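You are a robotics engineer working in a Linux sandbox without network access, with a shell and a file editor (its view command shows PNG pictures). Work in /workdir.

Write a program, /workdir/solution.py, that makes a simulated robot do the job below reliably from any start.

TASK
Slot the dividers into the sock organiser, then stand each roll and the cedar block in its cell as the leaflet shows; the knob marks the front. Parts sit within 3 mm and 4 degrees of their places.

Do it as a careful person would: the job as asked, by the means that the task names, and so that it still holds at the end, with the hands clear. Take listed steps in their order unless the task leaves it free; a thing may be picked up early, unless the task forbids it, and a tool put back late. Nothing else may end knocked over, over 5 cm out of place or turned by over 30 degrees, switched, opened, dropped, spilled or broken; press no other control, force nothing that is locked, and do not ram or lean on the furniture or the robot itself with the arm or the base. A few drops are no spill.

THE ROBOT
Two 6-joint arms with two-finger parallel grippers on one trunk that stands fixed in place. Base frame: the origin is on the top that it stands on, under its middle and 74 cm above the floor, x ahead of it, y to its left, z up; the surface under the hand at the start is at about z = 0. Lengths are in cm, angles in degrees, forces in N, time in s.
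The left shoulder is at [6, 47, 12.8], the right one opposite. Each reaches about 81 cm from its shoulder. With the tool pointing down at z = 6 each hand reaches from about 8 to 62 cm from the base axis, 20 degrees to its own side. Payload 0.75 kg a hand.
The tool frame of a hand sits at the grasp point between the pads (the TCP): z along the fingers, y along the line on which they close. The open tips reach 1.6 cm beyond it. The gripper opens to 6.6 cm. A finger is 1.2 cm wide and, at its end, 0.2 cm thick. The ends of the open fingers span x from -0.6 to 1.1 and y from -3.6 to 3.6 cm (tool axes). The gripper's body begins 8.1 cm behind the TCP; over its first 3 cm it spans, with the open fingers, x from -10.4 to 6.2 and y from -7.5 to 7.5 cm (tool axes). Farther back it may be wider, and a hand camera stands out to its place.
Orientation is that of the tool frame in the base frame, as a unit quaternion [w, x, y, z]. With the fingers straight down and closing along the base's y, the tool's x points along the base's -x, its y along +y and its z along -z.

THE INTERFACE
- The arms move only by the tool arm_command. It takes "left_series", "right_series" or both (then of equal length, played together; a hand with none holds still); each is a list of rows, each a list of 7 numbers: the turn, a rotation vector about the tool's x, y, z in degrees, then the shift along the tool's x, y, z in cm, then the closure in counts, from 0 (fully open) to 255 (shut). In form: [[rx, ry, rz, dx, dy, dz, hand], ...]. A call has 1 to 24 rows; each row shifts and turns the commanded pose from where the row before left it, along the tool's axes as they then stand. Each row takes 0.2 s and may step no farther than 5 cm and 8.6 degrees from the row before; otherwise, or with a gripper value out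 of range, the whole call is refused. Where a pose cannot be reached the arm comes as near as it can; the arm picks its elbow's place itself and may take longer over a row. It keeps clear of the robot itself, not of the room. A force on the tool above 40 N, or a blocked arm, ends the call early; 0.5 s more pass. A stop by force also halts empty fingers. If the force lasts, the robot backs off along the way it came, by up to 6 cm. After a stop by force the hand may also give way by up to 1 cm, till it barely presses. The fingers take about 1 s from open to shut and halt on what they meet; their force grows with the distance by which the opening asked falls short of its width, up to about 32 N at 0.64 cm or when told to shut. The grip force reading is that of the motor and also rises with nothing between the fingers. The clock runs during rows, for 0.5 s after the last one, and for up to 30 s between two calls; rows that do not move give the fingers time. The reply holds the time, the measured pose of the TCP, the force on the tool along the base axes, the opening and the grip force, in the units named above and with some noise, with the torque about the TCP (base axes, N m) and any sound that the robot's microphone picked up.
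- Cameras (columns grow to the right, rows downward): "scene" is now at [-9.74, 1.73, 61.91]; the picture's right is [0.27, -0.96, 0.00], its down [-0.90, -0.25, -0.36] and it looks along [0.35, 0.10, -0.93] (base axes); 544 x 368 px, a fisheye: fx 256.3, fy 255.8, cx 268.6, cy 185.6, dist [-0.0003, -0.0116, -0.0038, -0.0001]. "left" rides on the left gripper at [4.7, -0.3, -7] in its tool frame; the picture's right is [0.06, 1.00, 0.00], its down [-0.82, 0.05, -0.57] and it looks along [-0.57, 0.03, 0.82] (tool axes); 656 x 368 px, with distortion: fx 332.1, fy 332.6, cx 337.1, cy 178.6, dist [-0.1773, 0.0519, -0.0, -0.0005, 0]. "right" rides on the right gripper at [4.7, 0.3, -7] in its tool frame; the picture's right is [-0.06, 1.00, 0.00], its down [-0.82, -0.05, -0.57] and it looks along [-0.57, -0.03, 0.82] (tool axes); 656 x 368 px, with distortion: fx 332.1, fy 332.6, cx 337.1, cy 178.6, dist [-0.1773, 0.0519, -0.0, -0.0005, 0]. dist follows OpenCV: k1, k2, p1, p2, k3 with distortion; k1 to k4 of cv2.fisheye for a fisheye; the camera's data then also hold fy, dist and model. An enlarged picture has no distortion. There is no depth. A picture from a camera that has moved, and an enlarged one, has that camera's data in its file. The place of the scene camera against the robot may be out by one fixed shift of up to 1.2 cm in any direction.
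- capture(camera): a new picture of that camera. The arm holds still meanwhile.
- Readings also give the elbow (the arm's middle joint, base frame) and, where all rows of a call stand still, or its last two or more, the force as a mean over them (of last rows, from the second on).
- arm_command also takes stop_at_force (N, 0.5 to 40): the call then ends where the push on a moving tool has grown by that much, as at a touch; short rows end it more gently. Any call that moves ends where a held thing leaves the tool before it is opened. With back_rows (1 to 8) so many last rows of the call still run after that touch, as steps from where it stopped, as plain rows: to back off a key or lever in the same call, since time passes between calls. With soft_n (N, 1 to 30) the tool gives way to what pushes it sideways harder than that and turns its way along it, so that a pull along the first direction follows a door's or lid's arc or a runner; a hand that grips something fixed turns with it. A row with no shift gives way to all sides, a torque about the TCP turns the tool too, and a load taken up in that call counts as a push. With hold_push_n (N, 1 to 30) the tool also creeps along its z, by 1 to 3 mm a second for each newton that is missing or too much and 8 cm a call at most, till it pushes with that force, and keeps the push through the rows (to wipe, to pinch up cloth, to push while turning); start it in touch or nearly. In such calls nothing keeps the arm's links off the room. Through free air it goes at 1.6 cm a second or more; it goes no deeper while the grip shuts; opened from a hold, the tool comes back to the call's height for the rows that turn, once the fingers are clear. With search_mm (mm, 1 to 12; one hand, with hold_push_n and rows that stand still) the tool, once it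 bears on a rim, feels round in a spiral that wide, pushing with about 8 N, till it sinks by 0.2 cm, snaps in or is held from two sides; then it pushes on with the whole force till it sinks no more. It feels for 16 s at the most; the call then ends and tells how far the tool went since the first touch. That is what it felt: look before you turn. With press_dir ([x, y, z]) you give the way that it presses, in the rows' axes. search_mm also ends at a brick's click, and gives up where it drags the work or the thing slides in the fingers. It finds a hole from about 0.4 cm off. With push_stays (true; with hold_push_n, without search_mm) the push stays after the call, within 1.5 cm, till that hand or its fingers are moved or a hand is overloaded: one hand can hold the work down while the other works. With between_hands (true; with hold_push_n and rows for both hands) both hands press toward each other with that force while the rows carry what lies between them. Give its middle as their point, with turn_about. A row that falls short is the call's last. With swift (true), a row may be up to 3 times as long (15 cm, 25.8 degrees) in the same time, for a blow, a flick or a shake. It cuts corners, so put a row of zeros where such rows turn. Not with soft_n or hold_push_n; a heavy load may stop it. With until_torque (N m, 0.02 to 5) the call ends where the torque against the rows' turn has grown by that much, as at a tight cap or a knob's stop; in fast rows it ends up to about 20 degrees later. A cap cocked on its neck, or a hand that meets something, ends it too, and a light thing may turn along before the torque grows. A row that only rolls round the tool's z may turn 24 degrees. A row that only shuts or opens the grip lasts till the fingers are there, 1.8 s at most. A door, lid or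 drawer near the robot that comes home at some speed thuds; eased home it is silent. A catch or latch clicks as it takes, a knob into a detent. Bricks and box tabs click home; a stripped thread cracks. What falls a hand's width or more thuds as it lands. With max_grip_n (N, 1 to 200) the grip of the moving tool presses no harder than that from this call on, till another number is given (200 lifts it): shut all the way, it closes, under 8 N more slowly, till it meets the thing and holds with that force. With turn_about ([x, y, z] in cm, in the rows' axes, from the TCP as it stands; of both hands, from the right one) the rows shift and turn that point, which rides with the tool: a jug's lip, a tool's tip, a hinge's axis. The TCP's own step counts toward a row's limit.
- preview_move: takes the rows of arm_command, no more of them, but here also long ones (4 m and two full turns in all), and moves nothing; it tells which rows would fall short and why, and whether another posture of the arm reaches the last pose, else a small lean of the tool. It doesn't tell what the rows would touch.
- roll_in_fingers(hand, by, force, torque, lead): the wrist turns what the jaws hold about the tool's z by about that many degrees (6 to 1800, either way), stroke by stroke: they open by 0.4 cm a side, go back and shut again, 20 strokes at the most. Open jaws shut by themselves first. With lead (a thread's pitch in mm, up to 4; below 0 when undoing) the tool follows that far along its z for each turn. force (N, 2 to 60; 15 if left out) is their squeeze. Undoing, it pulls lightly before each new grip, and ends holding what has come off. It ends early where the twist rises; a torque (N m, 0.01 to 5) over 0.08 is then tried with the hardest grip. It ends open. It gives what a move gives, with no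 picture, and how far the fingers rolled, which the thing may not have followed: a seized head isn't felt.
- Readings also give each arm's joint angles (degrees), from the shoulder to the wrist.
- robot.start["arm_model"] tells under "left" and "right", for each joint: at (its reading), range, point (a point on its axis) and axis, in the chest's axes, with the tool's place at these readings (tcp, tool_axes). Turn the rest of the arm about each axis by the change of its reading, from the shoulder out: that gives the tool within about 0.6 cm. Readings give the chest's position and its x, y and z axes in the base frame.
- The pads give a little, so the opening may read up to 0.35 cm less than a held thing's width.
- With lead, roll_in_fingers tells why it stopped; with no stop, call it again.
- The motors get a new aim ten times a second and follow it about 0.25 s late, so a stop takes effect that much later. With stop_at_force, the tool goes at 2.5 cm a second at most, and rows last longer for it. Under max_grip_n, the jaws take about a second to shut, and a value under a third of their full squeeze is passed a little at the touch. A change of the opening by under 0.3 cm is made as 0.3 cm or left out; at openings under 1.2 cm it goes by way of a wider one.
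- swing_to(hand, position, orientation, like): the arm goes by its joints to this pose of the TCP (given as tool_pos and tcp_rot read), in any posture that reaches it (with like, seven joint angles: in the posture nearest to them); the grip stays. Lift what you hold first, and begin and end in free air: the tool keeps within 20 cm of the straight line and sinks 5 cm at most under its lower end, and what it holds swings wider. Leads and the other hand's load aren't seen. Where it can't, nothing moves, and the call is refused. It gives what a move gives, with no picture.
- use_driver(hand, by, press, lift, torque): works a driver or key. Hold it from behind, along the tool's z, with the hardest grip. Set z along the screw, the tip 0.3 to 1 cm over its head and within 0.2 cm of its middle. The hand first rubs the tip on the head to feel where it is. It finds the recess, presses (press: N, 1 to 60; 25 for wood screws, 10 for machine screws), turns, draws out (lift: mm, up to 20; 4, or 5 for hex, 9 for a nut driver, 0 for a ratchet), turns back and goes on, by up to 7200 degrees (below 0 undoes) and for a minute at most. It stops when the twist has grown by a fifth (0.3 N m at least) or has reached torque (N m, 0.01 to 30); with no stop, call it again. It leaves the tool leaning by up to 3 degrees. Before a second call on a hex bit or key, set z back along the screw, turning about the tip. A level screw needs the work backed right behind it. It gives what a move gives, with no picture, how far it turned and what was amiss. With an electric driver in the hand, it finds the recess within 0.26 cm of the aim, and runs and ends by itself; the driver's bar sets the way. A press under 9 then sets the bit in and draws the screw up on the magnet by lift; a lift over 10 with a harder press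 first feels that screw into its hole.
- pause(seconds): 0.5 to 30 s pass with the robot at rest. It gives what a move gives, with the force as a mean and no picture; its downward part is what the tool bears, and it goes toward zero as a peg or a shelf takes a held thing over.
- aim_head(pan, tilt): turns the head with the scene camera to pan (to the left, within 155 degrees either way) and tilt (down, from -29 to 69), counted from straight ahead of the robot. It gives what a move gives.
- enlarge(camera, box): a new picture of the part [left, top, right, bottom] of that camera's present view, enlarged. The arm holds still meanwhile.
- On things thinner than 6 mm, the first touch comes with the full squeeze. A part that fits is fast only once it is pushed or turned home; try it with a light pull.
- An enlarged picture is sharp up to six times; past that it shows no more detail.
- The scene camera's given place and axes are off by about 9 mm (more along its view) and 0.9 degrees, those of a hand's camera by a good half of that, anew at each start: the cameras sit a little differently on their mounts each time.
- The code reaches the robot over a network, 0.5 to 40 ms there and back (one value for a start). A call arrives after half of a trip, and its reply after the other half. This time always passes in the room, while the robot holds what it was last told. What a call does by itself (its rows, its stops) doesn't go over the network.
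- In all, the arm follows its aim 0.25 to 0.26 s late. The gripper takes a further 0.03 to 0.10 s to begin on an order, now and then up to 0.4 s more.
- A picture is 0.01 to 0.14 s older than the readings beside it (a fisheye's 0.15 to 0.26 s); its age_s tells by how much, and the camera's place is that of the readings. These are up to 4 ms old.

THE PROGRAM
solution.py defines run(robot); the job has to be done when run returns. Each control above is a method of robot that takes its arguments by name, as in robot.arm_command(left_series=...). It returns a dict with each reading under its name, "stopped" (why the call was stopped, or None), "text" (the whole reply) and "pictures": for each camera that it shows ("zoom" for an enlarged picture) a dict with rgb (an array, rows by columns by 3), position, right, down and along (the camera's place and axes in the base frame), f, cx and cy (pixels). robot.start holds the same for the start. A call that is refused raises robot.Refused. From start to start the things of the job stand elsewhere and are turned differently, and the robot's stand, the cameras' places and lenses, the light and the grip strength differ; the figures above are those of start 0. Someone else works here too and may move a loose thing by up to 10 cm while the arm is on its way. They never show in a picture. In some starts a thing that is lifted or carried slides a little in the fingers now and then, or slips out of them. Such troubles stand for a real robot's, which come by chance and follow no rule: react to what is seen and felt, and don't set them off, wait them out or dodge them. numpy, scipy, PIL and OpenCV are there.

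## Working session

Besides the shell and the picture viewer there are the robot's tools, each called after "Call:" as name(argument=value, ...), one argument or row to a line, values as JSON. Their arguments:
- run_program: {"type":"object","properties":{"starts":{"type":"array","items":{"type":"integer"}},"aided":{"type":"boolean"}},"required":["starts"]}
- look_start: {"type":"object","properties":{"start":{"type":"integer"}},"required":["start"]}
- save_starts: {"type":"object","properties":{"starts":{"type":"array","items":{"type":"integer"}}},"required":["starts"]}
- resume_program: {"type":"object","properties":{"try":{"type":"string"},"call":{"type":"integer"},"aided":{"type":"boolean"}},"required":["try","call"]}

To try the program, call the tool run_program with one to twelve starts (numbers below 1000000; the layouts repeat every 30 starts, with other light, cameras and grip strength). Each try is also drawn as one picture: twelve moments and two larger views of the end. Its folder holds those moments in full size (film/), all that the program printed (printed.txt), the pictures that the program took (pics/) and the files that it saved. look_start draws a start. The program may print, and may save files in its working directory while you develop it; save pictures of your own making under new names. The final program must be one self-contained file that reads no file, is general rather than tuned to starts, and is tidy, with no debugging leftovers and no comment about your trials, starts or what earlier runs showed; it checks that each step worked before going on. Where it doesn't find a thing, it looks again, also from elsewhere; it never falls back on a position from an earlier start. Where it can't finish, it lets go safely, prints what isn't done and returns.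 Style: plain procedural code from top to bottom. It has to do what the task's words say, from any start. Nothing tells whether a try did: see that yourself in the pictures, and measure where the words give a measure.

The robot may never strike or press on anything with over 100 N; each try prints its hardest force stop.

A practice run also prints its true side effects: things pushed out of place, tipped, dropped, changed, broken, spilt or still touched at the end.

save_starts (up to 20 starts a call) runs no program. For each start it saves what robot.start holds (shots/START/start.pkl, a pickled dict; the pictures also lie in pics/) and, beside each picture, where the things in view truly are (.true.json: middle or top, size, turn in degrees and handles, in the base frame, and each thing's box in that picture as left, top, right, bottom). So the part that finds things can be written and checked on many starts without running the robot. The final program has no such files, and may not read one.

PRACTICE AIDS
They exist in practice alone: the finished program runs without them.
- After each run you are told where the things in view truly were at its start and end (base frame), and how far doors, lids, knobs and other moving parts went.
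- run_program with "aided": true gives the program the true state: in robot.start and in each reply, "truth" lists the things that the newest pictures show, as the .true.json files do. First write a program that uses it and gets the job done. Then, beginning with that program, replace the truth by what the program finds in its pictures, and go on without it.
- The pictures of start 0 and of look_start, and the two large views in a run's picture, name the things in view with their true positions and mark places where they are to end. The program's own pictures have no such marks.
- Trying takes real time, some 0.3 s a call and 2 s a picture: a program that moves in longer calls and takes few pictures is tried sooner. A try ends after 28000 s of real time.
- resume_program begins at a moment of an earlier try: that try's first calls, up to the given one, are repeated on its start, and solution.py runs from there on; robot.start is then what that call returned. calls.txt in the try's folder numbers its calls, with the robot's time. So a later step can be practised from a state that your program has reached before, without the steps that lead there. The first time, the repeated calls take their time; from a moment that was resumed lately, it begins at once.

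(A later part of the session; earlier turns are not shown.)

Call:
run_program(
  starts=[4,9,10,12,13,14,15,16],
  aided=true,
)

```text
start 4: the program ran to its end; ended at 871 s after 751 calls; force stops 0; side effects: none; picture: runs/021_start4/film.png
truly, at the start (base frame, cm): sock organiser middle [36.5, 2.0, 4.4], turned -90.0 degrees; long divider middle [43.9, 34.9, 2.9], turned -88.0 degrees; long divider middle [39.9, 34.7, 2.9], turned -88.0 degrees; short divider middle [35.9, 34.5, 2.9], turned -88.0 degrees; short divider middle [31.9, 34.4, 2.9], turned -88.0 degrees; short divider middle [27.9, 34.2, 2.9], turned -88.0 degrees; sock roll middle [35.5, -37.2, 4.0], turned -90.0 degrees; sock roll middle [43.7, -20.8, 4.0], turned -90.0 degrees; sock roll middle [27.3, -29.0, 4.0], turned -90.0 degrees; sock roll middle [43.7, -37.2, 4.0], turned -90.0 degrees; sock roll middle [43.7, -29.0, 4.0], turned -90.0 degrees; sock roll middle [27.3, -37.2, 4.0], turned -90.0 degrees; rolled tie middle [35.5, -20.8, 4.2], turned -90.0 degrees; rolled tie middle [27.3, -20.8, 4.2], turned -90.0 degrees; cedar block middle [35.5, -29.0, 3.9], turned -90.0 degrees; sock tray middle [35.5, -29.0, 0.6], turned -90.0 degrees
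truly, at the end (base frame, cm): sock organiser middle [36.5, 2.0, 4.4], turned -90.0 degrees; long divider middle [34.3, 2.0, 3.3], turned -90.0 degrees; long divider middle [41.0, 2.0, 3.3], turned -90.0 degrees; short divider middle [37.7, 9.0, 3.3], turned 0.0 degrees; short divider middle [37.7, 2.0, 3.3], turned 0.0 degrees; short divider middle [37.7, -5.0, 3.3], turned 180.0 degrees; sock roll middle [44.4, 12.6, 4.4], turned -15.0 degrees; sock roll middle [44.4, 5.5, 4.4], turned -91.0 degrees; sock roll middle [37.8, 5.7, 4.4], turned -120.0 degrees; sock roll middle [37.7, 12.5, 4.4], turned 13.0 degrees; sock roll middle [31.0, 12.6, 4.4], turned 29.0 degrees; sock roll middle [31.0, 5.6, 4.4], turned 29.0 degrees; rolled tie middle [44.4, -8.6, 4.6], turned -121.0 degrees; rolled tie middle [37.8, -8.4, 4.6], turned -91.0 degrees; cedar block middle [31.0, -1.5, 4.3], turned -90.0 degrees; divider tray middle [35.6, 34.5, 1.0], turned -88.0 degrees
truly, parts that move: socket bar switch turns from -6 (shut) to 6 (open) degrees: -6 at the start, -6 to -6 on the way, -6 at the end

start 9: the program ran to its end; ended at 841 s after 715 calls; force stops 0; side effects: none; picture: runs/021_start9/film.png
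truly, at the start (base frame, cm): sock organiser middle [36.7, 2.6, 4.4], turned -90.0 degrees; long divider middle [43.7, 34.7, 2.9], turned -89.0 degrees; long divider middle [39.7, 34.6, 2.9], turned -89.0 degrees; short divider middle [35.7, 34.5, 2.9], turned -89.0 degrees; short divider middle [31.7, 34.4, 2.9], turned -89.0 degrees; short divider middle [27.7, 34.3, 2.9], turned -89.0 degrees; sock roll middle [35.5, -37.2, 4.0], turned -90.0 degrees; sock roll middle [43.7, -20.8, 4.0], turned -90.0 degrees; sock roll middle [27.3, -29.0, 4.0], turned -90.0 degrees; sock roll middle [43.7, -37.2, 4.0], turned -90.0 degrees; sock roll middle [43.7, -29.0, 4.0], turned -90.0 degrees; sock roll middle [27.3, -37.2, 4.0], turned -90.0 degrees; rolled tie middle [35.5, -20.8, 4.2], turned -90.0 degrees; rolled tie middle [27.3, -20.8, 4.2], turned -90.0 degrees; cedar block middle [35.5, -29.0, 3.9], turned -90.0 degrees; sock tray middle [35.5, -29.0, 0.6], turned -90.0 degrees
truly, at the end (base frame, cm): sock organiser middle [36.7, 2.6, 4.4], turned -90.0 degrees; long divider middle [34.6, 2.7, 3.3], turned -90.0 degrees; long divider middle [41.2, 2.6, 3.3], turned -90.0 degrees; short divider middle [37.9, 9.6, 3.3], turned -2.0 degrees; short divider middle [37.9, 2.6, 3.3], turned -1.0 degrees; short divider middle [37.9, -4.4, 3.3], turned 179.0 degrees; sock roll middle [44.7, 6.2, 4.4], turned -29.0 degrees; sock roll middle [44.7, 13.2, 4.4], turned -30.0 degrees; sock roll middle [38.0, 6.2, 4.4], turned -120.0 degrees; sock roll middle [38.0, 13.1, 4.4], turned 0.0 degrees; sock roll middle [31.2, 13.1, 4.4], turned 1.0 degrees; sock roll middle [31.3, 6.3, 4.4], turned -134.0 degrees; rolled tie middle [44.6, -7.9, 4.6], turned -121.0 degrees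; rolled tie middle [37.9, -7.9, 4.6], turned -90.0 degrees; cedar block middle [31.3, -0.8, 4.3], turned -89.0 degrees; divider tray middle [35.3, 34.4, 1.0], turned -88.0 degrees
truly, parts that move: socket bar switch turns from -6 (shut) to 6 (open) degrees: -6 at the start, -6 to -6 on the way, -6 at the end

start 10: the program ran to its end; ended at 893 s after 751 calls; force stops 0; side effects: none; picture: runs/021_start10/film.png
truly, at the start (base frame, cm): sock organiser middle [31.5, 2.0, 4.4], turned -90.0 degrees; long divider middle [38.0, 35.0, 2.9], turned -90.0 degrees; long divider middle [34.0, 35.0, 2.9], turned -90.0 degrees; short divider middle [30.0, 35.0, 2.9], turned -90.0 degrees; short divider middle [26.0, 35.0, 2.9], turned -90.0 degrees; short divider middle [22.0, 35.0, 2.9], turned -90.0 degrees; sock roll middle [30.5, -37.2, 4.0], turned -90.0 degrees; sock roll middle [38.7, -20.8, 4.0], turned -90.0 degrees; sock roll middle [22.3, -29.0, 4.0], turned -90.0 degrees; sock roll middle [38.7, -37.2, 4.0], turned -90.0 degrees; sock roll middle [38.7, -29.0, 4.0], turned -90.0 degrees; sock roll middle [22.3, -37.2, 4.0], turned -90.0 degrees; rolled tie middle [30.5, -20.8, 4.2], turned -90.0 degrees; rolled tie middle [22.3, -20.8, 4.2], turned -90.0 degrees; cedar block middle [30.5, -29.0, 3.9], turned -90.0 degrees; sock tray middle [30.5, -29.0, 0.6], turned -90.0 degrees
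truly, at the end (base frame, cm): sock organiser middle [31.5, 2.0, 4.4], turned -90.0 degrees; long divider middle [29.3, 2.1, 3.3], turned -90.0 degrees; long divider middle [36.0, 2.1, 3.3], turned -90.0 degrees; short divider middle [32.7, -4.9, 3.3], turned 180.0 degrees; short divider middle [32.7, 2.1, 3.3], turned 0.0 degrees; short divider middle [32.7, 9.1, 3.3], turned -180.0 degrees; sock roll middle [39.3, 5.7, 4.4], turned -90.0 degrees; sock roll middle [39.4, 12.4, 4.4], turned -63.0 degrees; sock roll middle [32.7, 5.5, 4.4], turned -164.0 degrees; sock roll middle [32.7, 12.7, 4.4], turned -45.0 degrees; sock roll middle [26.0, 12.6, 4.4], turned 15.0 degrees; sock roll middle [26.0, 5.7, 4.4], turned -104.0 degrees; rolled tie middle [39.5, -8.4, 4.6], turned -125.0 degrees; rolled tie middle [32.8, -8.5, 4.6], turned -90.0 degrees; cedar block middle [26.0, -1.5, 4.3], turned -88.0 degrees; divider tray middle [29.7, 35.0, 1.0], turned -90.0 degrees
truly, parts that move: socket bar switch turns from -6 (shut) to 6 (open) degrees: -6 at the start, -6 to -6 on the way, -6 at the end

start 12: the program ran to its end; ended at 947 s after 783 calls; force stops 0; side effects: none; picture: runs/021_start12/film.png
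truly, at the start (base frame, cm): sock organiser middle [36.5, 2.0, 4.4], turned -90.0 degrees; long divider middle [44.7, 34.2, 2.9], turned -88.0 degrees; long divider middle [40.7, 34.1, 2.9], turned -88.0 degrees; short divider middle [36.7, 34.0, 2.9], turned -88.0 degrees; short divider middle [32.7, 33.9, 2.9], turned -88.0 degrees; short divider middle [28.7, 33.8, 2.9], turned -88.0 degrees; sock roll middle [35.5, -37.2, 4.0], turned -90.0 degrees; sock roll middle [43.7, -20.8, 4.0], turned -90.0 degrees; sock roll middle [27.3, -29.0, 4.0], turned -90.0 degrees; sock roll middle [43.7, -37.2, 4.0], turned -90.0 degrees; sock roll middle [43.7, -29.0, 4.0], turned -90.0 degrees; sock roll middle [27.3, -37.2, 4.0], turned -90.0 degrees; rolled tie middle [35.5, -20.8, 4.2], turned -90.0 degrees; rolled tie middle [27.3, -20.8, 4.2], turned -90.0 degrees; cedar block middle [35.5, -29.0, 3.9], turned -90.0 degrees; sock tray middle [35.5, -29.0, 0.6], turned -90.0 degrees
truly, at the end (base frame, cm): sock organiser middle [36.5, 2.0, 4.4], turned -90.0 degrees; long divider middle [34.3, 2.1, 3.3], turned -90.0 degrees; long divider middle [41.0, 2.1, 3.3], turned -90.0 degrees; short divider middle [37.6, 9.1, 3.3], turned 0.0 degrees; short divider middle [37.6, 2.1, 3.3], turned 0.0 degrees; short divider middle [37.6, -4.9, 3.3], turned 0.0 degrees; sock roll middle [44.4, 12.5, 4.4], turned -16.0 degrees; sock roll middle [44.4, 5.5, 4.4], turned -76.0 degrees; sock roll middle [37.7, 5.7, 4.4], turned -143.0 degrees; sock roll middle [37.6, 12.6, 4.4], turned 0.0 degrees; sock roll middle [31.0, 12.5, 4.4], turned 1.0 degrees; sock roll middle [31.1, 5.6, 4.4], turned -135.0 degrees; rolled tie middle [44.3, -8.5, 4.6], turned -106.0 degrees; rolled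 tie middle [37.7, -8.5, 4.6], turned -90.0 degrees; cedar block middle [31.0, -1.3, 4.3], turned -90.0 degrees; divider tray middle [36.5, 34.0, 1.0], turned -88.0 degrees
truly, parts that move: socket bar switch turns from -6 (shut) to 6 (open) degrees: -6 at the start, -6 to -6 on the way, -6 at the end

start 13: the program ran to its end; ended at 785 s after 649 calls; force stops 0; side effects: none; picture: runs/021_start13/film.png
truly, at the start (base frame, cm): sock organiser middle [36.5, 2.0, 4.4], turned -90.0 degrees; long divider middle [43.0, 35.0, 2.9], turned -90.0 degrees; long divider middle [39.0, 35.0, 2.9], turned -90.0 degrees; short divider middle [35.0, 35.0, 2.9], turned -90.0 degrees; short divider middle [31.0, 35.0, 2.9], turned -90.0 degrees; short divider middle [27.0, 35.0, 2.9], turned -90.0 degrees; sock roll middle [35.5, -37.2, 4.0], turned -90.0 degrees; sock roll middle [43.7, -20.8, 4.0], turned -90.0 degrees; sock roll middle [27.3, -29.0, 4.0], turned -90.0 degrees; sock roll middle [43.7, -37.2, 4.0], turned -90.0 degrees; sock roll middle [43.7, -29.0, 4.0], turned -90.0 degrees; sock roll middle [27.3, -37.2, 4.0], turned -90.0 degrees; rolled tie middle [35.5, -20.8, 4.2], turned -90.0 degrees; rolled tie middle [27.3, -20.8, 4.2], turned -90.0 degrees; cedar block middle [35.5, -29.0, 3.9], turned -90.0 degrees; sock tray middle [35.5, -29.0, 0.6], turned -90.0 degrees
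truly, at the end (base frame, cm): sock organiser middle [36.5, 2.0, 4.4], turned -90.0 degrees; long divider middle [41.1, 1.9, 3.3], turned -90.0 degrees; long divider middle [34.4, 2.0, 3.3], turned -90.0 degrees; short divider middle [37.7, 9.0, 3.3], turned 0.0 degrees; short divider middle [37.7, -5.1, 3.3], turned 180.0 degrees; short divider middle [37.7, 1.9, 3.3], turned 0.0 degrees; sock roll middle [44.5, 5.5, 4.4], turned -59.0 degrees; sock roll middle [44.3, 12.4, 4.4], turned -75.0 degrees; sock roll middle [37.7, 12.5, 4.4], turned -44.0 degrees; sock roll middle [37.7, 5.5, 4.4], turned -73.0 degrees; sock roll middle [31.1, 12.5, 4.4], turned 8.0 degrees; sock roll middle [31.0, 5.7, 4.4], turned -133.0 degrees; rolled tie middle [44.4, -8.4, 4.6], turned -120.0 degrees; rolled tie middle [37.7, -8.5, 4.6], turned -89.0 degrees; cedar block middle [31.0, -1.5, 4.3], turned -89.0 degrees; divider tray middle [34.8, 35.0, 1.0], turned -90.0 degrees
truly, parts that move: socket bar switch turns from -6 (shut) to 6 (open) degrees: -6 at the start, -6 to -6 on the way, -6 at the end

start 14: the program ran to its end; ended at 710 s after 607 calls; force stops 0; side effects: none; picture: runs/021_start14/film.png
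truly, at the start (base frame, cm): sock organiser middle [31.5, -3.0, 4.4], turned -90.0 degrees; long divider middle [38.0, 30.0, 2.9], turned -90.0 degrees; long divider middle [34.0, 30.0, 2.9], turned -90.0 degrees; short divider middle [30.0, 30.0, 2.9], turned -90.0 degrees; short divider middle [26.0, 30.0, 2.9], turned -90.0 degrees; short divider middle [22.0, 30.0, 2.9], turned -90.0 degrees; sock roll middle [30.5, -42.2, 4.0], turned -90.0 degrees; sock roll middle [38.7, -25.8, 4.0], turned -90.0 degrees; sock roll middle [22.3, -34.0, 4.0], turned -90.0 degrees; sock roll middle [38.7, -42.2, 4.0], turned -90.0 degrees; sock roll middle [38.7, -34.0, 4.0], turned -90.0 degrees; sock roll middle [22.3, -42.2, 4.0], turned -90.0 degrees; rolled tie middle [30.5, -25.8, 4.2], turned -90.0 degrees; rolled tie middle [22.3, -25.8, 4.2], turned -90.0 degrees; cedar block middle [30.5, -34.0, 3.9], turned -90.0 degrees; socket bar switch middle [48.9, 24.8, 8.1], turned to -6.0 degrees (shut -6.0, open 6.0)
truly, at the end (base frame, cm): sock organiser middle [31.5, -3.0, 4.4], turned -90.0 degrees; long divider middle [29.4, -2.9, 3.3], turned -90.0 degrees; long divider middle [36.0, -2.9, 3.3], turned -90.0 degrees; short divider middle [32.7, 4.1, 3.3], turned 0.0 degrees; short divider middle [32.7, -9.9, 3.3], turned -180.0 degrees; short divider middle [32.7, -2.9, 3.3], turned -180.0 degrees; sock roll middle [39.5, 0.6, 4.4], turned -60.0 degrees; sock roll middle [39.4, 7.5, 4.4], turned -76.0 degrees; sock roll middle [32.7, 0.5, 4.4], turned 30.0 degrees; sock roll middle [32.8, 7.7, 4.4], turned -45.0 degrees; sock roll middle [26.1, 7.5, 4.4], turned -86.0 degrees; sock roll middle [26.1, 0.6, 4.4], turned -60.0 degrees; rolled tie middle [39.4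, -13.5, 4.6], turned -120.0 degrees; rolled tie middle [32.8, -13.3, 4.6], turned -89.0 degrees; cedar block middle [26.0, -6.4, 4.3], turned -87.0 degrees; sock tray middle [30.5, -34.0, 0.6], turned -90.0 degrees
truly, parts that move: socket bar switch turns from -6 (shut) to 6 (open) degrees: -6 at the start, -6 to -6 on the way, -6 at the end

start 15: the program ran to its end; ended at 312 s after 216 calls; force stops 0; side effects: none; picture: runs/021_start15/film.png
truly, at the start (base frame, cm): sock organiser middle [36.5, 2.0, 4.4], turned -90.0 degrees; long divider middle [43.0, 35.0, 2.9], turned -90.0 degrees; long divider middle [39.0, 35.0, 2.9], turned -90.0 degrees; short divider middle [35.0, 35.0, 2.9], turned -90.0 degrees; short divider middle [31.0, 35.0, 2.9], turned -90.0 degrees; short divider middle [27.0, 35.0, 2.9], turned -90.0 degrees; sock roll middle [35.5, -37.2, 4.0], turned -90.0 degrees; sock roll middle [43.7, -20.8, 4.0], turned -90.0 degrees; sock roll middle [27.3, -29.0, 4.0], turned -90.0 degrees; sock roll middle [43.7, -37.2, 4.0], turned -90.0 degrees; sock roll middle [43.7, -29.0, 4.0], turned -90.0 degrees; sock roll middle [27.3, -37.2, 4.0], turned -90.0 degrees; rolled tie middle [35.5, -20.8, 4.2], turned -90.0 degrees; rolled tie middle [27.3, -20.8, 4.2], turned -90.0 degrees; cedar block middle [35.5, -29.0, 3.9], turned -90.0 degrees; sock tray middle [35.5, -29.0, 0.6], turned -90.0 degrees
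truly, at the end (base frame, cm): sock organiser middle [36.5, 2.0, 4.4], turned -90.0 degrees; long divider middle [41.0, 2.1, 3.3], turned -90.0 degrees; long divider middle [34.3, 2.1, 3.3], turned -90.0 degrees; short divider middle [34.9, 35.0, 2.9], turned -90.0 degrees; short divider middle [30.9, 35.0, 2.9], turned -90.0 degrees; short divider middle [37.6, 2.1, 3.3], turned 0.0 degrees; sock roll middle [35.5, -37.2, 4.0], turned -90.0 degrees; sock roll middle [43.7, -20.8, 4.0], turned -90.0 degrees; sock roll middle [27.3, -29.0, 4.0], turned -90.0 degrees; sock roll middle [43.7, -37.2, 4.0], turned -90.0 degrees; sock roll middle [43.7, -29.0, 4.0], turned -90.0 degrees; sock roll middle [27.3, -37.2, 4.0], turned -90.0 degrees; rolled tie middle [35.5, -20.8, 4.2], turned -90.0 degrees; rolled tie middle [27.3, -20.8, 4.2], turned -90.0 degrees; cedar block middle [35.5, -29.0, 3.9], turned -90.0 degrees; divider tray middle [34.9, 35.0, 1.0], turned -90.0 degrees
truly, parts that move: socket bar switch turns from -6 (shut) to 6 (open) degrees: -6 at the start, -6 to -6 on the way, -6 at the end

start 16: the program ran to its end; ended at 1283 s after 1181 calls; force stops 0; side effects: none; picture: runs/021_start16/film.png
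truly, at the start (base frame, cm): sock organiser middle [36.5, 2.0, 4.4], turned -90.0 degrees; long divider middle [43.0, 35.0, 2.9], turned -90.0 degrees; long divider middle [39.0, 35.0, 2.9], turned -90.0 degrees; short divider middle [35.0, 35.0, 2.9], turned -90.0 degrees; short divider middle [31.0, 35.0, 2.9], turned -90.0 degrees; short divider middle [27.0, 35.0, 2.9], turned -90.0 degrees; sock roll middle [35.5, -37.2, 4.0], turned -90.0 degrees; sock roll middle [43.7, -20.8, 4.0], turned -90.0 degrees; sock roll middle [27.3, -29.0, 4.0], turned -90.0 degrees; sock roll middle [43.7, -37.2, 4.0], turned -90.0 degrees; sock roll middle [43.7, -29.0, 4.0], turned -90.0 degrees; sock roll middle [27.3, -37.2, 4.0], turned -90.0 degrees; rolled tie middle [35.5, -20.8, 4.2], turned -90.0 degrees; rolled tie middle [27.3, -20.8, 4.2], turned -90.0 degrees; cedar block middle [35.5, -29.0, 3.9], turned -90.0 degrees; sock tray middle [35.5, -29.0, 0.6], turned -90.0 degrees
truly, at the end (base frame, cm): sock organiser middle [36.4, 2.1, 4.4], turned -90.0 degrees; long divider middle [40.9, 2.2, 3.3], turned -90.0 degrees; long divider middle [34.3, 2.2, 3.3], turned -90.0 degrees; short divider middle [37.6, 9.2, 3.3], turned 0.0 degrees; short divider middle [37.6, -4.8, 3.3], turned 180.0 degrees; short divider middle [37.6, 2.2, 3.3], turned 180.0 degrees; sock roll middle [44.3, 5.6, 4.4], turned -59.0 degrees; sock roll middle [44.2, 12.7, 4.4], turned -60.0 degrees; sock roll middle [37.5, 12.9, 4.4], turned -30.0 degrees; sock roll middle [37.7, 5.8, 4.4], turned -59.0 degrees; sock roll middle [30.9, 12.8, 4.4], turned -29.0 degrees; sock roll middle [31.2, 5.7, 4.4], turned -134.0 degrees; rolled tie middle [44.3, -8.3, 4.6], turned -120.0 degrees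; rolled tie middle [37.7, -8.4, 4.6], turned -89.0 degrees; cedar block middle [31.1, -1.3, 4.3], turned -90.0 degrees; divider tray middle [33.1, 35.0, 1.0], turned -90.0 degrees
truly, parts that move: socket bar switch turns from -6 (shut) to 6 (open) degrees: -6 at the start, -6 to -6 on the way, -6 at the end
```

```bash
cd /workdir && python3 dev/sum2.py 021
```

```text
## 021_start10 ['Done: all dividers and rolls are in their places.', 'cpu 72 wall 512'] [0.21 0.2  0.2  0.17] transfers 21
   STRAIGHTEN 91
   LOOKFAIL 248 short est [0.76 6.99 9.74] lean 0.6 err [-0.14 -0.01  1.04] tilt 1 sup 0.25 slid [0. 0. 0.]
   399 black r al0.0 ti15 -> 40 None False black est [0.12 3.98 4.36] lean 0.1 err [ 0.02 -0.32 -0.04] tilt 0
   STOP 482 stopped in row 9 (right hand): the arm was blocked; the commanded pose is now the measured one
   470 yellow r al0.0 ti20 -> 24 it did not get over its place False yellow est [-10.38 -39.36   4.  ] lean 0.0 err [ 0.02 -0.16  0.  ] tilt 0
   LOOKFAIL 506 yellow est [-10.4  -39.16   4.  ] lean 0.0 err [-6.9  -0.26  0.  ] tilt 0 sup 0.04 
   502 yellow r al0.0 ti-15 -> 4 it was not where it had been None no pose
   STOP 670 stopped in row 7 (right hand): the held thing left the tool; the commanded pose is now the measured o
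## 021_start12 ['Done: all dividers and rolls are in their places.', 'cpu 70 wall 532'] [0.2  0.2  0.14 0.12] transfers 21
   LOOKFAIL 39 long est [ 3.41 -0.01  9.73] lean 0.5 err [-0.09 -0.21  2.03] tilt 7 sup 0.26 slid [0. 0. 0.]
   495 yellow r al0.0 ti20 -> 32 None False yellow est [-6.62  3.29  4.38] lean 0.1 err [ 0.08 -0.21 -0.02] tilt 0
## 021_start13 ['Done: all dividers and rolls are in their places.', 'cpu 63 wall 441'] [0.2  0.13 0.12 0.11] transfers 18
   LOOKFAIL 344 black est [  5.93 -39.09   4.  ] lean 0.0 err [ 5.33 -2.19  0.  ] tilt 0 sup 0.08 
   339 black r al0.0 ti20 -> 5 it was not where it had been None no pose
## 021_start14 ['Done: all dividers and rolls are in their places.', 'cpu 50 wall 399'] [0.22 0.22 0.17 0.12] transfers 16
   STOP 499 stopped in row 5 (right hand): the held thing left the tool; the commanded pose is now the measured o
   488 cedar r al0.0 ti-5 -> 14 it did not get over its place None no pose
## 021_start15 ['Not done: a short piece, because it was not found.', 'Not done: a short piece, because it is not in its place.', 'Not done: a short piece, because it is not in its place.'] [28.94 28.78 28.71 20.84] transfers 4
   LOOKFAIL 158 short est [ 0.01 -0.13  3.34] lean 0.0 err [ 0.11 -0.23  0.04] tilt 0 sup 0.00 
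   151 short r al-6.0 ti5 -> 7 it was not where it had been None no pose
   SURVEY 166 True lost ['short']
   HAND_VIEW 166
   HAND_VIEW 169
   HAND_VIEW 174
   SURVEY 183 True lost ['short']
   HAND_VIEW 183
## 021_start16 ['Done: all dividers and rolls are in their places.', 'cpu 108 wall 750'] [0.32 0.28 0.22 0.2 ] transfers 31
   153 short l al0.0 ti-10 -> 138 None True short est [-0.05 -0.03  3.19] lean 0.1 err [-0.05 -0.13 -0.11] tilt 0
   341 white r al0.0 ti30 -> 33 None False white est [6.49 3.29 4.36] lean 0.1 err [-0.21 -0.21 -0.04] tilt 0
   LOOKFAIL 380 white est [6.49 3.29 4.36] lean 0.1 err [-0.21 -0.21 -0.04] tilt 0 sup 0.12 
   374 white l al0.0 ti10 -> 6 it was not where it had been None no pose
   LOOKFAIL 391 white est [6.68 3.52 4.38] lean 0.0 err [-0.02  0.02 -0.02] tilt 0 sup 0.09 
   387 white l al0.0 ti10 -> 4 it was not where it had been None no pose
   LOOKFAIL 403 white est [8.27 3.78 4.38] lean 0.0 err [ 1.57  0.28 -0.02] tilt 0 sup 0.13 
   398 white l al0.0 ti10 -> 5 it was not where it had been None no pose
## 021_start4 ['Done: all dividers and rolls are in their places.', 'cpu 65 wall 495'] [0.22 0.14 0.11 0.11] transfers 19
   102 short l al-6.0 ti15 -> 90 None True short est [ 0.01 -7.03  3.13] lean 0.1 err [-0.09 -0.03 -0.17] tilt 0
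   351 white r al0.0 ti30 -> 34 None False white est [6.49 3.4  4.36] lean 0.1 err [-0.11 -0.2  -0.04] tilt 0
   642 purple r al0.0 ti0 -> 30 None False purple est [ -0.1  -10.71   4.56] lean 0.2 err [-0.   -0.11 -0.04] tilt 0
## 021_start9 ['Done: all dividers and rolls are in their places.', 'cpu 66 wall 472'] [0.21 0.17 0.17 0.14] transfers 19
   LOOKFAIL 589 cedar est [-6.36 -3.52 11.54] lean 0.1 err [-0.16  0.18  0.04] tilt 0 sup 0.16 slid [0. 0. 0.]
```

```bash
cd /workdir && ls && wc -l src/*.py && cat src/00_head.py src/10_geometry.py src/20_arm.py
```

```text
build.sh
dev
old
pics
runs
shots
solution.py
src
start0
view
   66 src/00_head.py
   57 src/10_geometry.py
  174 src/20_arm.py
  170 src/30_shapes.py
  155 src/40_fit.py
  285 src/50_look.py
   41 src/55_leaflet.py
   97 src/60_plan.py
  176 src/70_act.py
   89 src/90_run.py
 1310 total
"""Slots the dividers into the sock organiser and stands the rolls in their cells.

Lengths are in cm, angles in degrees, poses are 4 x 4 matrices.
"""
import cv2
import numpy as np
from scipy.ndimage import binary_fill_holes, binary_opening
from scipy.optimize import linear_sum_assignment
from scipy.signal import fftconvolve
from scipy.spatial import ConvexHull
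from scipy.spatial.transform import Rotation

HANDS = ('left', 'right')
OTHER = dict(zip(HANDS, HANDS[::-1]))
JOINTS = [0, 1, 3, 4, 5, 6]
ARM_LENGTH = 59.8
FRICTION = np.array([0.14, 0.85, 0.45, 0.3, 0.25, 0.25])
SAG = np.array([0, 0, -0.4, 0, 0.1, 0])
STEERING = np.array([0.6, 0.6, 0.6, 2, 2, 2])
ARM_ERRORS = np.array([0.9, 0.5, 0.5, 2.5, 1.5, 2.5, *[0.12] * 3, *[0.4] * 3, *[0.6] * 3, *[0.06] * 3, *[0.15] * 3])
OPENING = 6.6
TIP = np.array([0.28, 0, 1.7])
FINGER = np.array([[0.78, 0, 1.7], [-0.22, 0, 1.7], [-2.3, 0.58, -4], [0.78, 0.17, 1.7], [1.51, 1.8, -2],
                   [-1, 3, -4], [2.1, 0.3, -4]])
KNUCKLE = np.array([[x, y, z] for x, z in ((1.7, -2.8), (2.2, -4), (1.5, -8), (-2.5, -8), (-1, -3)) for y in (0.9, 3.2)])
CAMERA_BODY = np.array([[x, y, z] for x, z in ((2.6, -8.5), (6.8, -5.5), (8.5, -8), (4.3, -11)) for y in (-3, 3)])

INSIDE = (10.0, 14.0)
WALL, FLOOR, RIM = 1.0, 0.78, 5.8
PANEL = (1.37, 15.25, 8.72)
LONG_SLOTS = (-10 / 3, 10 / 3)
SHORT_SLOTS = (-7.0, 0.0, 7.0)
BOARD, BOARD_HEIGHT = 0.4, 5.0
CLEAR = 10.2
SEEN = 0.35
RELAY_COST = 6
UNREACHABLE = 'no hand can reach it'
GATES = {'long': (5.0,), 'short': (5.0, 2.5)}

# Radius, height and rounding of the rims.
SOCK, TIE, CEDAR = (2.53, 7.2, 0.95), (2.5, 7.6, 0.85), (2.32, 7.0, 0.35)
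SPIRAL_PITCH, SPIRAL_RADIUS = 0.56, 1.85

BRIGHT, DARK = (0.4, 0.4, 0.3), (-0.4, -0.4, -0.3)
CREAM, LILAC, WOOD = (1.2, 0.6, -0.9), (0.4, 0, 0.7), (1.0, 0, -0.9)

# Colours are logarithms of lightness, red to green and blue to green, against the organiser's grey floor.
# Drawn colours are against the leaflet's paper, with the pattern's contrast as a fourth figure.
# A tint weighs red, green and blue so that the thing stands out from what lies round it.
ROLLS = {
    'white': {'size': SOCK, 'colour': (0.1, 0.02, -0.09), 'drawn': (-0.33, 0, -0.05, 0.19), 'tint': (0.9, 0.4, -0.3)},
    'black': {'size': SOCK, 'colour': (-1.05, 0, -0.02), 'drawn': (-0.69, 0, 0, 0.21), 'tint': DARK},
    'yellow': {'size': SOCK, 'colour': (-0.35, 0.21, -0.81), 'drawn': (-0.83, 0.2, -0.8, 0.18), 'tint': (0.4, 0.6, -1)},
    'green': {'size': SOCK, 'colour': (-0.6, -0.34, -0.38), 'drawn': (-1.13, -0.44, -0.38, 0.14), 'tint': (-0.5, 1.3, -0.9)},
    'cedar': {'size': CEDAR, 'colour': (-0.75, 0.42, -0.3), 'drawn': (-1.11, 0.41, -0.19, 0.02), 'tint': (1, -0.7, -0.3)},
    'purple': {'size': TIE, 'colour': (-0.6, 0.29, 0.5), 'drawn': (-1.1, 0.24, 0.53, 0.09), 'tint': (0.4, -1.4, 1)},
    'red': {'size': TIE, 'colour': (-0.65, 0.78, -0.03), 'drawn': (-1.17, 0.77, 0.04, 0.1), 'tint': (1, -1, 0)},
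}
CONTENTS = ('white', 'white', 'black', 'black', 'yellow', 'green', 'cedar', 'purple', 'red')
EMPTY_CELL = (-0.72, -0.02, 0.04, 0.02)
WOOD_COLOUR = (-0.7, 0.33, -0.6)
PATCHES = (((33, 33), (23, 18)), ((33, 0), (23, 16)), ((33, -33), (23, 18)))
HEAD_POSES = ((0, 58), (0, 50), (25, 58), (-25, 58))
PARKED = {'left': (32, 40, 24), 'right': (34, -38, 24)}


# ---------------------------------------------------------------- frames

def turn(vector):
    """Rotation matrix of a rotation vector in degrees."""
    return cv2.Rodrigues(np.radians(np.asarray(vector, float)))[0]


def turn_vector(rotation):
    return Rotation.from_matrix(rotation).as_rotvec(degrees=True)


def frame(place=(0, 0, 0), rotation=np.eye(3)):
    pose = np.eye(4)
    pose[:3, :3] = rotation
    pose[:3, 3] = place
    return pose


def level(x, y, z, yaw=0.0):
    return frame((x, y, z), turn((0, 0, yaw)))


def inverse(pose):
    return np.linalg.inv(pose)


def apply(pose, points):
    return np.asarray(points, float) @ pose[:3, :3].T + pose[:3, 3]


def nudge(pose, step):
    """Shift a pose and turn it about its own origin, both in base axes."""
    return frame(pose[:3, 3] + step[:3], turn(turn_vector(turn(step[3:]) @ pose[:3, :3])))


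def raised(pose, height):
    return frame(pose[:3, 3] + (0, 0, height), pose[:3, :3])


def offset(pose, other):
    """The nudge that takes other to pose."""
    return np.r_[pose[:3, 3] - other[:3, 3], turn_vector(pose[:3, :3] @ other[:3, :3].T)]


def yaw_of(pose):
    return np.degrees(np.arctan2(pose[1, 0], pose[0, 0]))


def lean_of(pose):
    return np.degrees(np.arccos(np.clip(pose[2, 2], -1, 1)))


def tool_turn(yaw, tilt=0.0):
    """Fingers down, camera looking toward yaw; a tilt swings the fingers that way."""
    return turn((0, 0, yaw)) @ np.diag([-1.0, 1.0, -1.0]) @ turn((0, -tilt, 0))


# ---------------------------------------------------------------- the arms

def make_arm(start, hand):
    """An arm's kinematics, and a model of how its true pose differs from its readings.

    The error holds joint offsets, a tool offset, a shift of the base and a remainder that changes with posture.
    """
    model, chest = start['arm_model'][hand], np.array(start['chest position'])
    w, x, y, z = start[hand + '_tcp_rot']
    tool = frame(start[hand + '_tool_pos'], Rotation.from_quat([x, y, z, w]).as_matrix())
    arm = {'name': hand, 'at': np.array(model['at'])[JOINTS], 'range': np.array(model['range'])[JOINTS],
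           'points': np.array(model['point'])[JOINTS] + chest, 'axes': unit(np.array(model['axis'])[JOINTS]),
           'tool': frame(model['tcp'] + chest, turn(turn_vector(np.array(model['tool_axes']).T))),
           'error': np.zeros(len(ARM_ERRORS)), 'doubt': np.diag(ARM_ERRORS ** 2),
           'closure': 0, 'held': None, 'mount': inverse(tool) @ camera_pose(start['pictures'][hand])}
    arm['camera'] = {'carrier': arm}
    return arm


def forward(arm, angles):
    """Tool pose, its change per degree of each joint, and the joints' places."""
    rotation, shift = np.eye(3), np.zeros(3)
    axes, points = np.zeros((6, 3)), np.zeros((6, 3))
    for j in range(6):
        axes[j] = rotation @ arm['axes'][j]
        points[j] = rotation @ arm['points'][j] + shift
        rotation = rotation @ turn(arm['axes'][j] * (angles[j] - arm['at'][j]))
        shift = points[j] - rotation @ arm['points'][j]
    pose = frame(shift, rotation) @ arm['tool']
    return pose, np.vstack([np.radians(np.cross(axes, pose[:3, 3] - points).T), axes.T]), points


def true_pose(arm, angles):
    """Where the tool truly is at these readings, and how that changes with the error model."""
    joints, tool, base, rest = np.split(arm['error'], (6, 12, 15))
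    pose, rates, _ = forward(arm, angles + joints)
    pose = nudge(pose @ nudge(np.eye(4), tool), rest + np.r_[base, 0, 0, 0])
    return pose, np.hstack([rates, np.kron(np.eye(2), pose[:3, :3]), np.eye(6, 3), np.eye(6)])


def solve_joints(arm, pose):
    """Joint readings that truly give a tool pose, elbow up, or None if it is out of reach."""
    joints, tool, base, rest = np.split(arm['error'], (6, 12, 15))
    pose = nudge(pose, -rest - np.r_[base, 0, 0, 0]) @ inverse(nudge(np.eye(4), tool))
    wrist = apply(pose, apply(inverse(arm['tool']), arm['points'][4])) - arm['points'][1]
    if np.linalg.norm(wrist) > ARM_LENGTH:
        return None
    angles = np.array([np.degrees(np.arctan2(wrist[1], wrist[0])) * arm['axes'][0, 2], 10, 80, 0, 80, 0.0])
    angles[5] = yaw_of(inverse(forward(arm, angles)[0]) @ pose) * np.sign(arm['axes'][5] @ arm['tool'][:3, 2])
    for _ in range(30):
        now, rates, _ = forward(arm, angles)
        miss = offset(pose, now)
        if np.abs(miss).max() < 1e-3:
            angles -= joints
            return angles if ((angles > arm['range'][:, 0] + 3) & (angles < arm['range'][:, 1] - 3)).all() else None
        step = np.linalg.solve(rates.T @ rates + 1e-5 * np.eye(6), rates.T @ miss)
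        angles += step * min(1, 25 / np.abs(step).max())
        angles[2] = max(angles[2], arm['range'][2, 0] + 14)
    return None


def set_angles(arm, angles):
    """Move the arm's model, with its camera and what it holds, to these readings."""
    kept = np.r_[np.ones(15), np.full(6, 0.97 * np.exp(-np.linalg.norm(angles - arm.get('angles', angles)) / 20))]
    arm['error'] = arm['error'] * kept
    arm['doubt'] = arm['doubt'] * np.outer(kept, kept) + np.diag((1 - kept ** 2) * ARM_ERRORS ** 2)
    arm['angles'], arm['pose'] = angles, true_pose(arm, angles)[0]
    arm['camera']['pose'] = arm['pose'] @ arm['mount']
    if arm['held']:
        arm['held']['pose'] = arm['pose'] @ arm['held']['grip']


def take_readings(state, reply):
    """Update both arms from a reply; the position reading refines the coarser joint angles."""
    for hand in HANDS:
        arm = state[hand]
        angles = np.array(reply[hand + '_joint angles'], float)[JOINTS]
        pose, rates, joints = forward(arm, angles)
        miss = np.array(reply[hand + '_tool_pos']) - pose[:3, 3]
        set_angles(arm, angles + rates[:3].T @ np.linalg.solve(rates[:3] @ rates[:3].T + 0.003 * np.eye(3), miss))
        arm['width'], arm['force'] = reply[hand + '_gripper_width'], np.array(reply[hand + '_ft_force'])
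        arm['shape'] = arm_shape(arm['width'], apply(inverse(pose), joints))
        arm.setdefault('aim', arm['angles'])


def drive(state, arm, aims, pace=3.0, **options):
    """Send the arm's aim through joint postures, the TCP on straight lines; tells why it stopped, if it did."""
    rows, last = [], forward(arm, arm['aim'])[0]
    for aim in aims:
        begin, end = last[:3, 3], forward(arm, aim)[0][:3, 3]
        count = int(max(np.linalg.norm(end - begin) / pace, np.linalg.norm(aim - arm['aim']) / min(5, 2.5 * pace))) + 1
        for share in np.arange(1, count + 1) / count:
            rotation = forward(arm, arm['aim'] + share * (aim - arm['aim']))[0][:3, :3]
            pose = frame(begin + share * (end - begin), rotation)
            step, last = inverse(last) @ pose, pose
            rows.append([*turn_vector(step[:3, :3]).tolist(), *step[:3, 3].tolist(), arm['closure']])
        arm['aim'] = aim
    for first in range(0, len(rows), 24):
        reply = state['robot'].arm_command(**{arm['name'] + '_series': rows[first:first + 24]}, **options)
        take_readings(state, reply)
        if reply['stopped']:
            arm['aim'] = arm['angles']
            return reply['stopped']
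    return None


def set_opening(state, arm, width, **options):
    arm['closure'] = int(np.clip(round(255 * (1 - width / OPENING)), 0, 255))
    return drive(state, arm, [arm['aim']], **options)


def move(state, arm, poses, pace=3.0):
    """Go through tool poses, leading each joint by its friction; where they end shows how the aim has drifted."""
    aims, before = [], arm['angles']
    for pose in poses:
        angles = solve_joints(arm, pose)
        if angles is None:
            return 'out of reach'
        sense, before = np.clip(2 * (angles - before), -1, 1), angles
        aims.append(angles + SAG + FRICTION * sense)
    stopped = drive(state, arm, aims + aims[-1:], pace)
    if not stopped:
        arm['aim'] = arm['aim'] + 0.4 * sense ** 2 * np.clip(arm['angles'] - before, -1, 1)
    return stopped


def lower(state, arm, pose, step, tolerance=0.3):
    """Go down to a pose in steps that steer over it; ends early where the tool bears on something."""
    lag, waits = 0.0, 0
    while waits < 7 and lag < (0.5 if arm['force'][2] > 8.5 else 1.8):
        miss, height = offset(pose, arm['pose']), arm['pose'][2, 3]
        down = miss[2] > -0.12
        astray = np.hypot(*miss[:2]) > (tolerance if down else 0.3) or np.linalg.norm(miss[3:]) > 2
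        if down and not astray:
            return
        drop = 0 if down or astray else min(step, 0.05 - miss[2])
        change = np.clip(0.7 * miss, -STEERING, STEERING)
        change[2] = -drop
        aim = arm['aim'] + np.linalg.solve(true_pose(arm, arm['angles'])[1][:, :6], change)
        if drive(state, arm, [aim, aim]):
            return
        lag, waits = max(0, lag + drop - height + arm['pose'][2, 3]), waits + (drop == 0)


def drawn_in(arm, pose):
    """A pose, drawn toward the shoulder as far as it takes to reach it."""
    inward = unit((arm['points'][1] - pose[:3, 3]) * (1, 1, 0))
    ways = (frame(pose[:3, 3] + inward * length, pose[:3, :3]) for length in np.arange(0, 20, 0.25))
    return next((way for way in ways if solve_joints(arm, way) is not None), pose)


def lift(state, arm, height):
    """Go straight up; the joints' friction is turned round first, so that the tool doesn't swerve."""
    return move(state, arm, [drawn_in(arm, raised(arm['pose'], share)) for share in (0.4, height / 2, height)], 1.5)


def lifted(pose, points, height=CLEAR):
    """A tool pose, raised till some points that ride with it clear all that stands on the table."""
    return raised(pose, max(0, height - apply(pose, points)[:, 2].min()))


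def travel(state, arm, pose):
    """Up, over everything, and down to a pose."""
    held = arm['held']
    points = apply(held['grip'], held['shape']['corners']) if held else [TIP]
    return move(state, arm, [drawn_in(arm, lifted(end, points)) for end in (arm['pose'], pose)] + [pose])


def park(state, arm):
    pose = frame(PARKED[arm['name']], tool_turn(0))
    if np.linalg.norm(offset(pose, arm['pose'])[:3]) > 3:
        move(state, arm, [drawn_in(arm, lifted(arm['pose'], [TIP], height)) for height in (CLEAR, CLEAR + 5)] + [pose])
```

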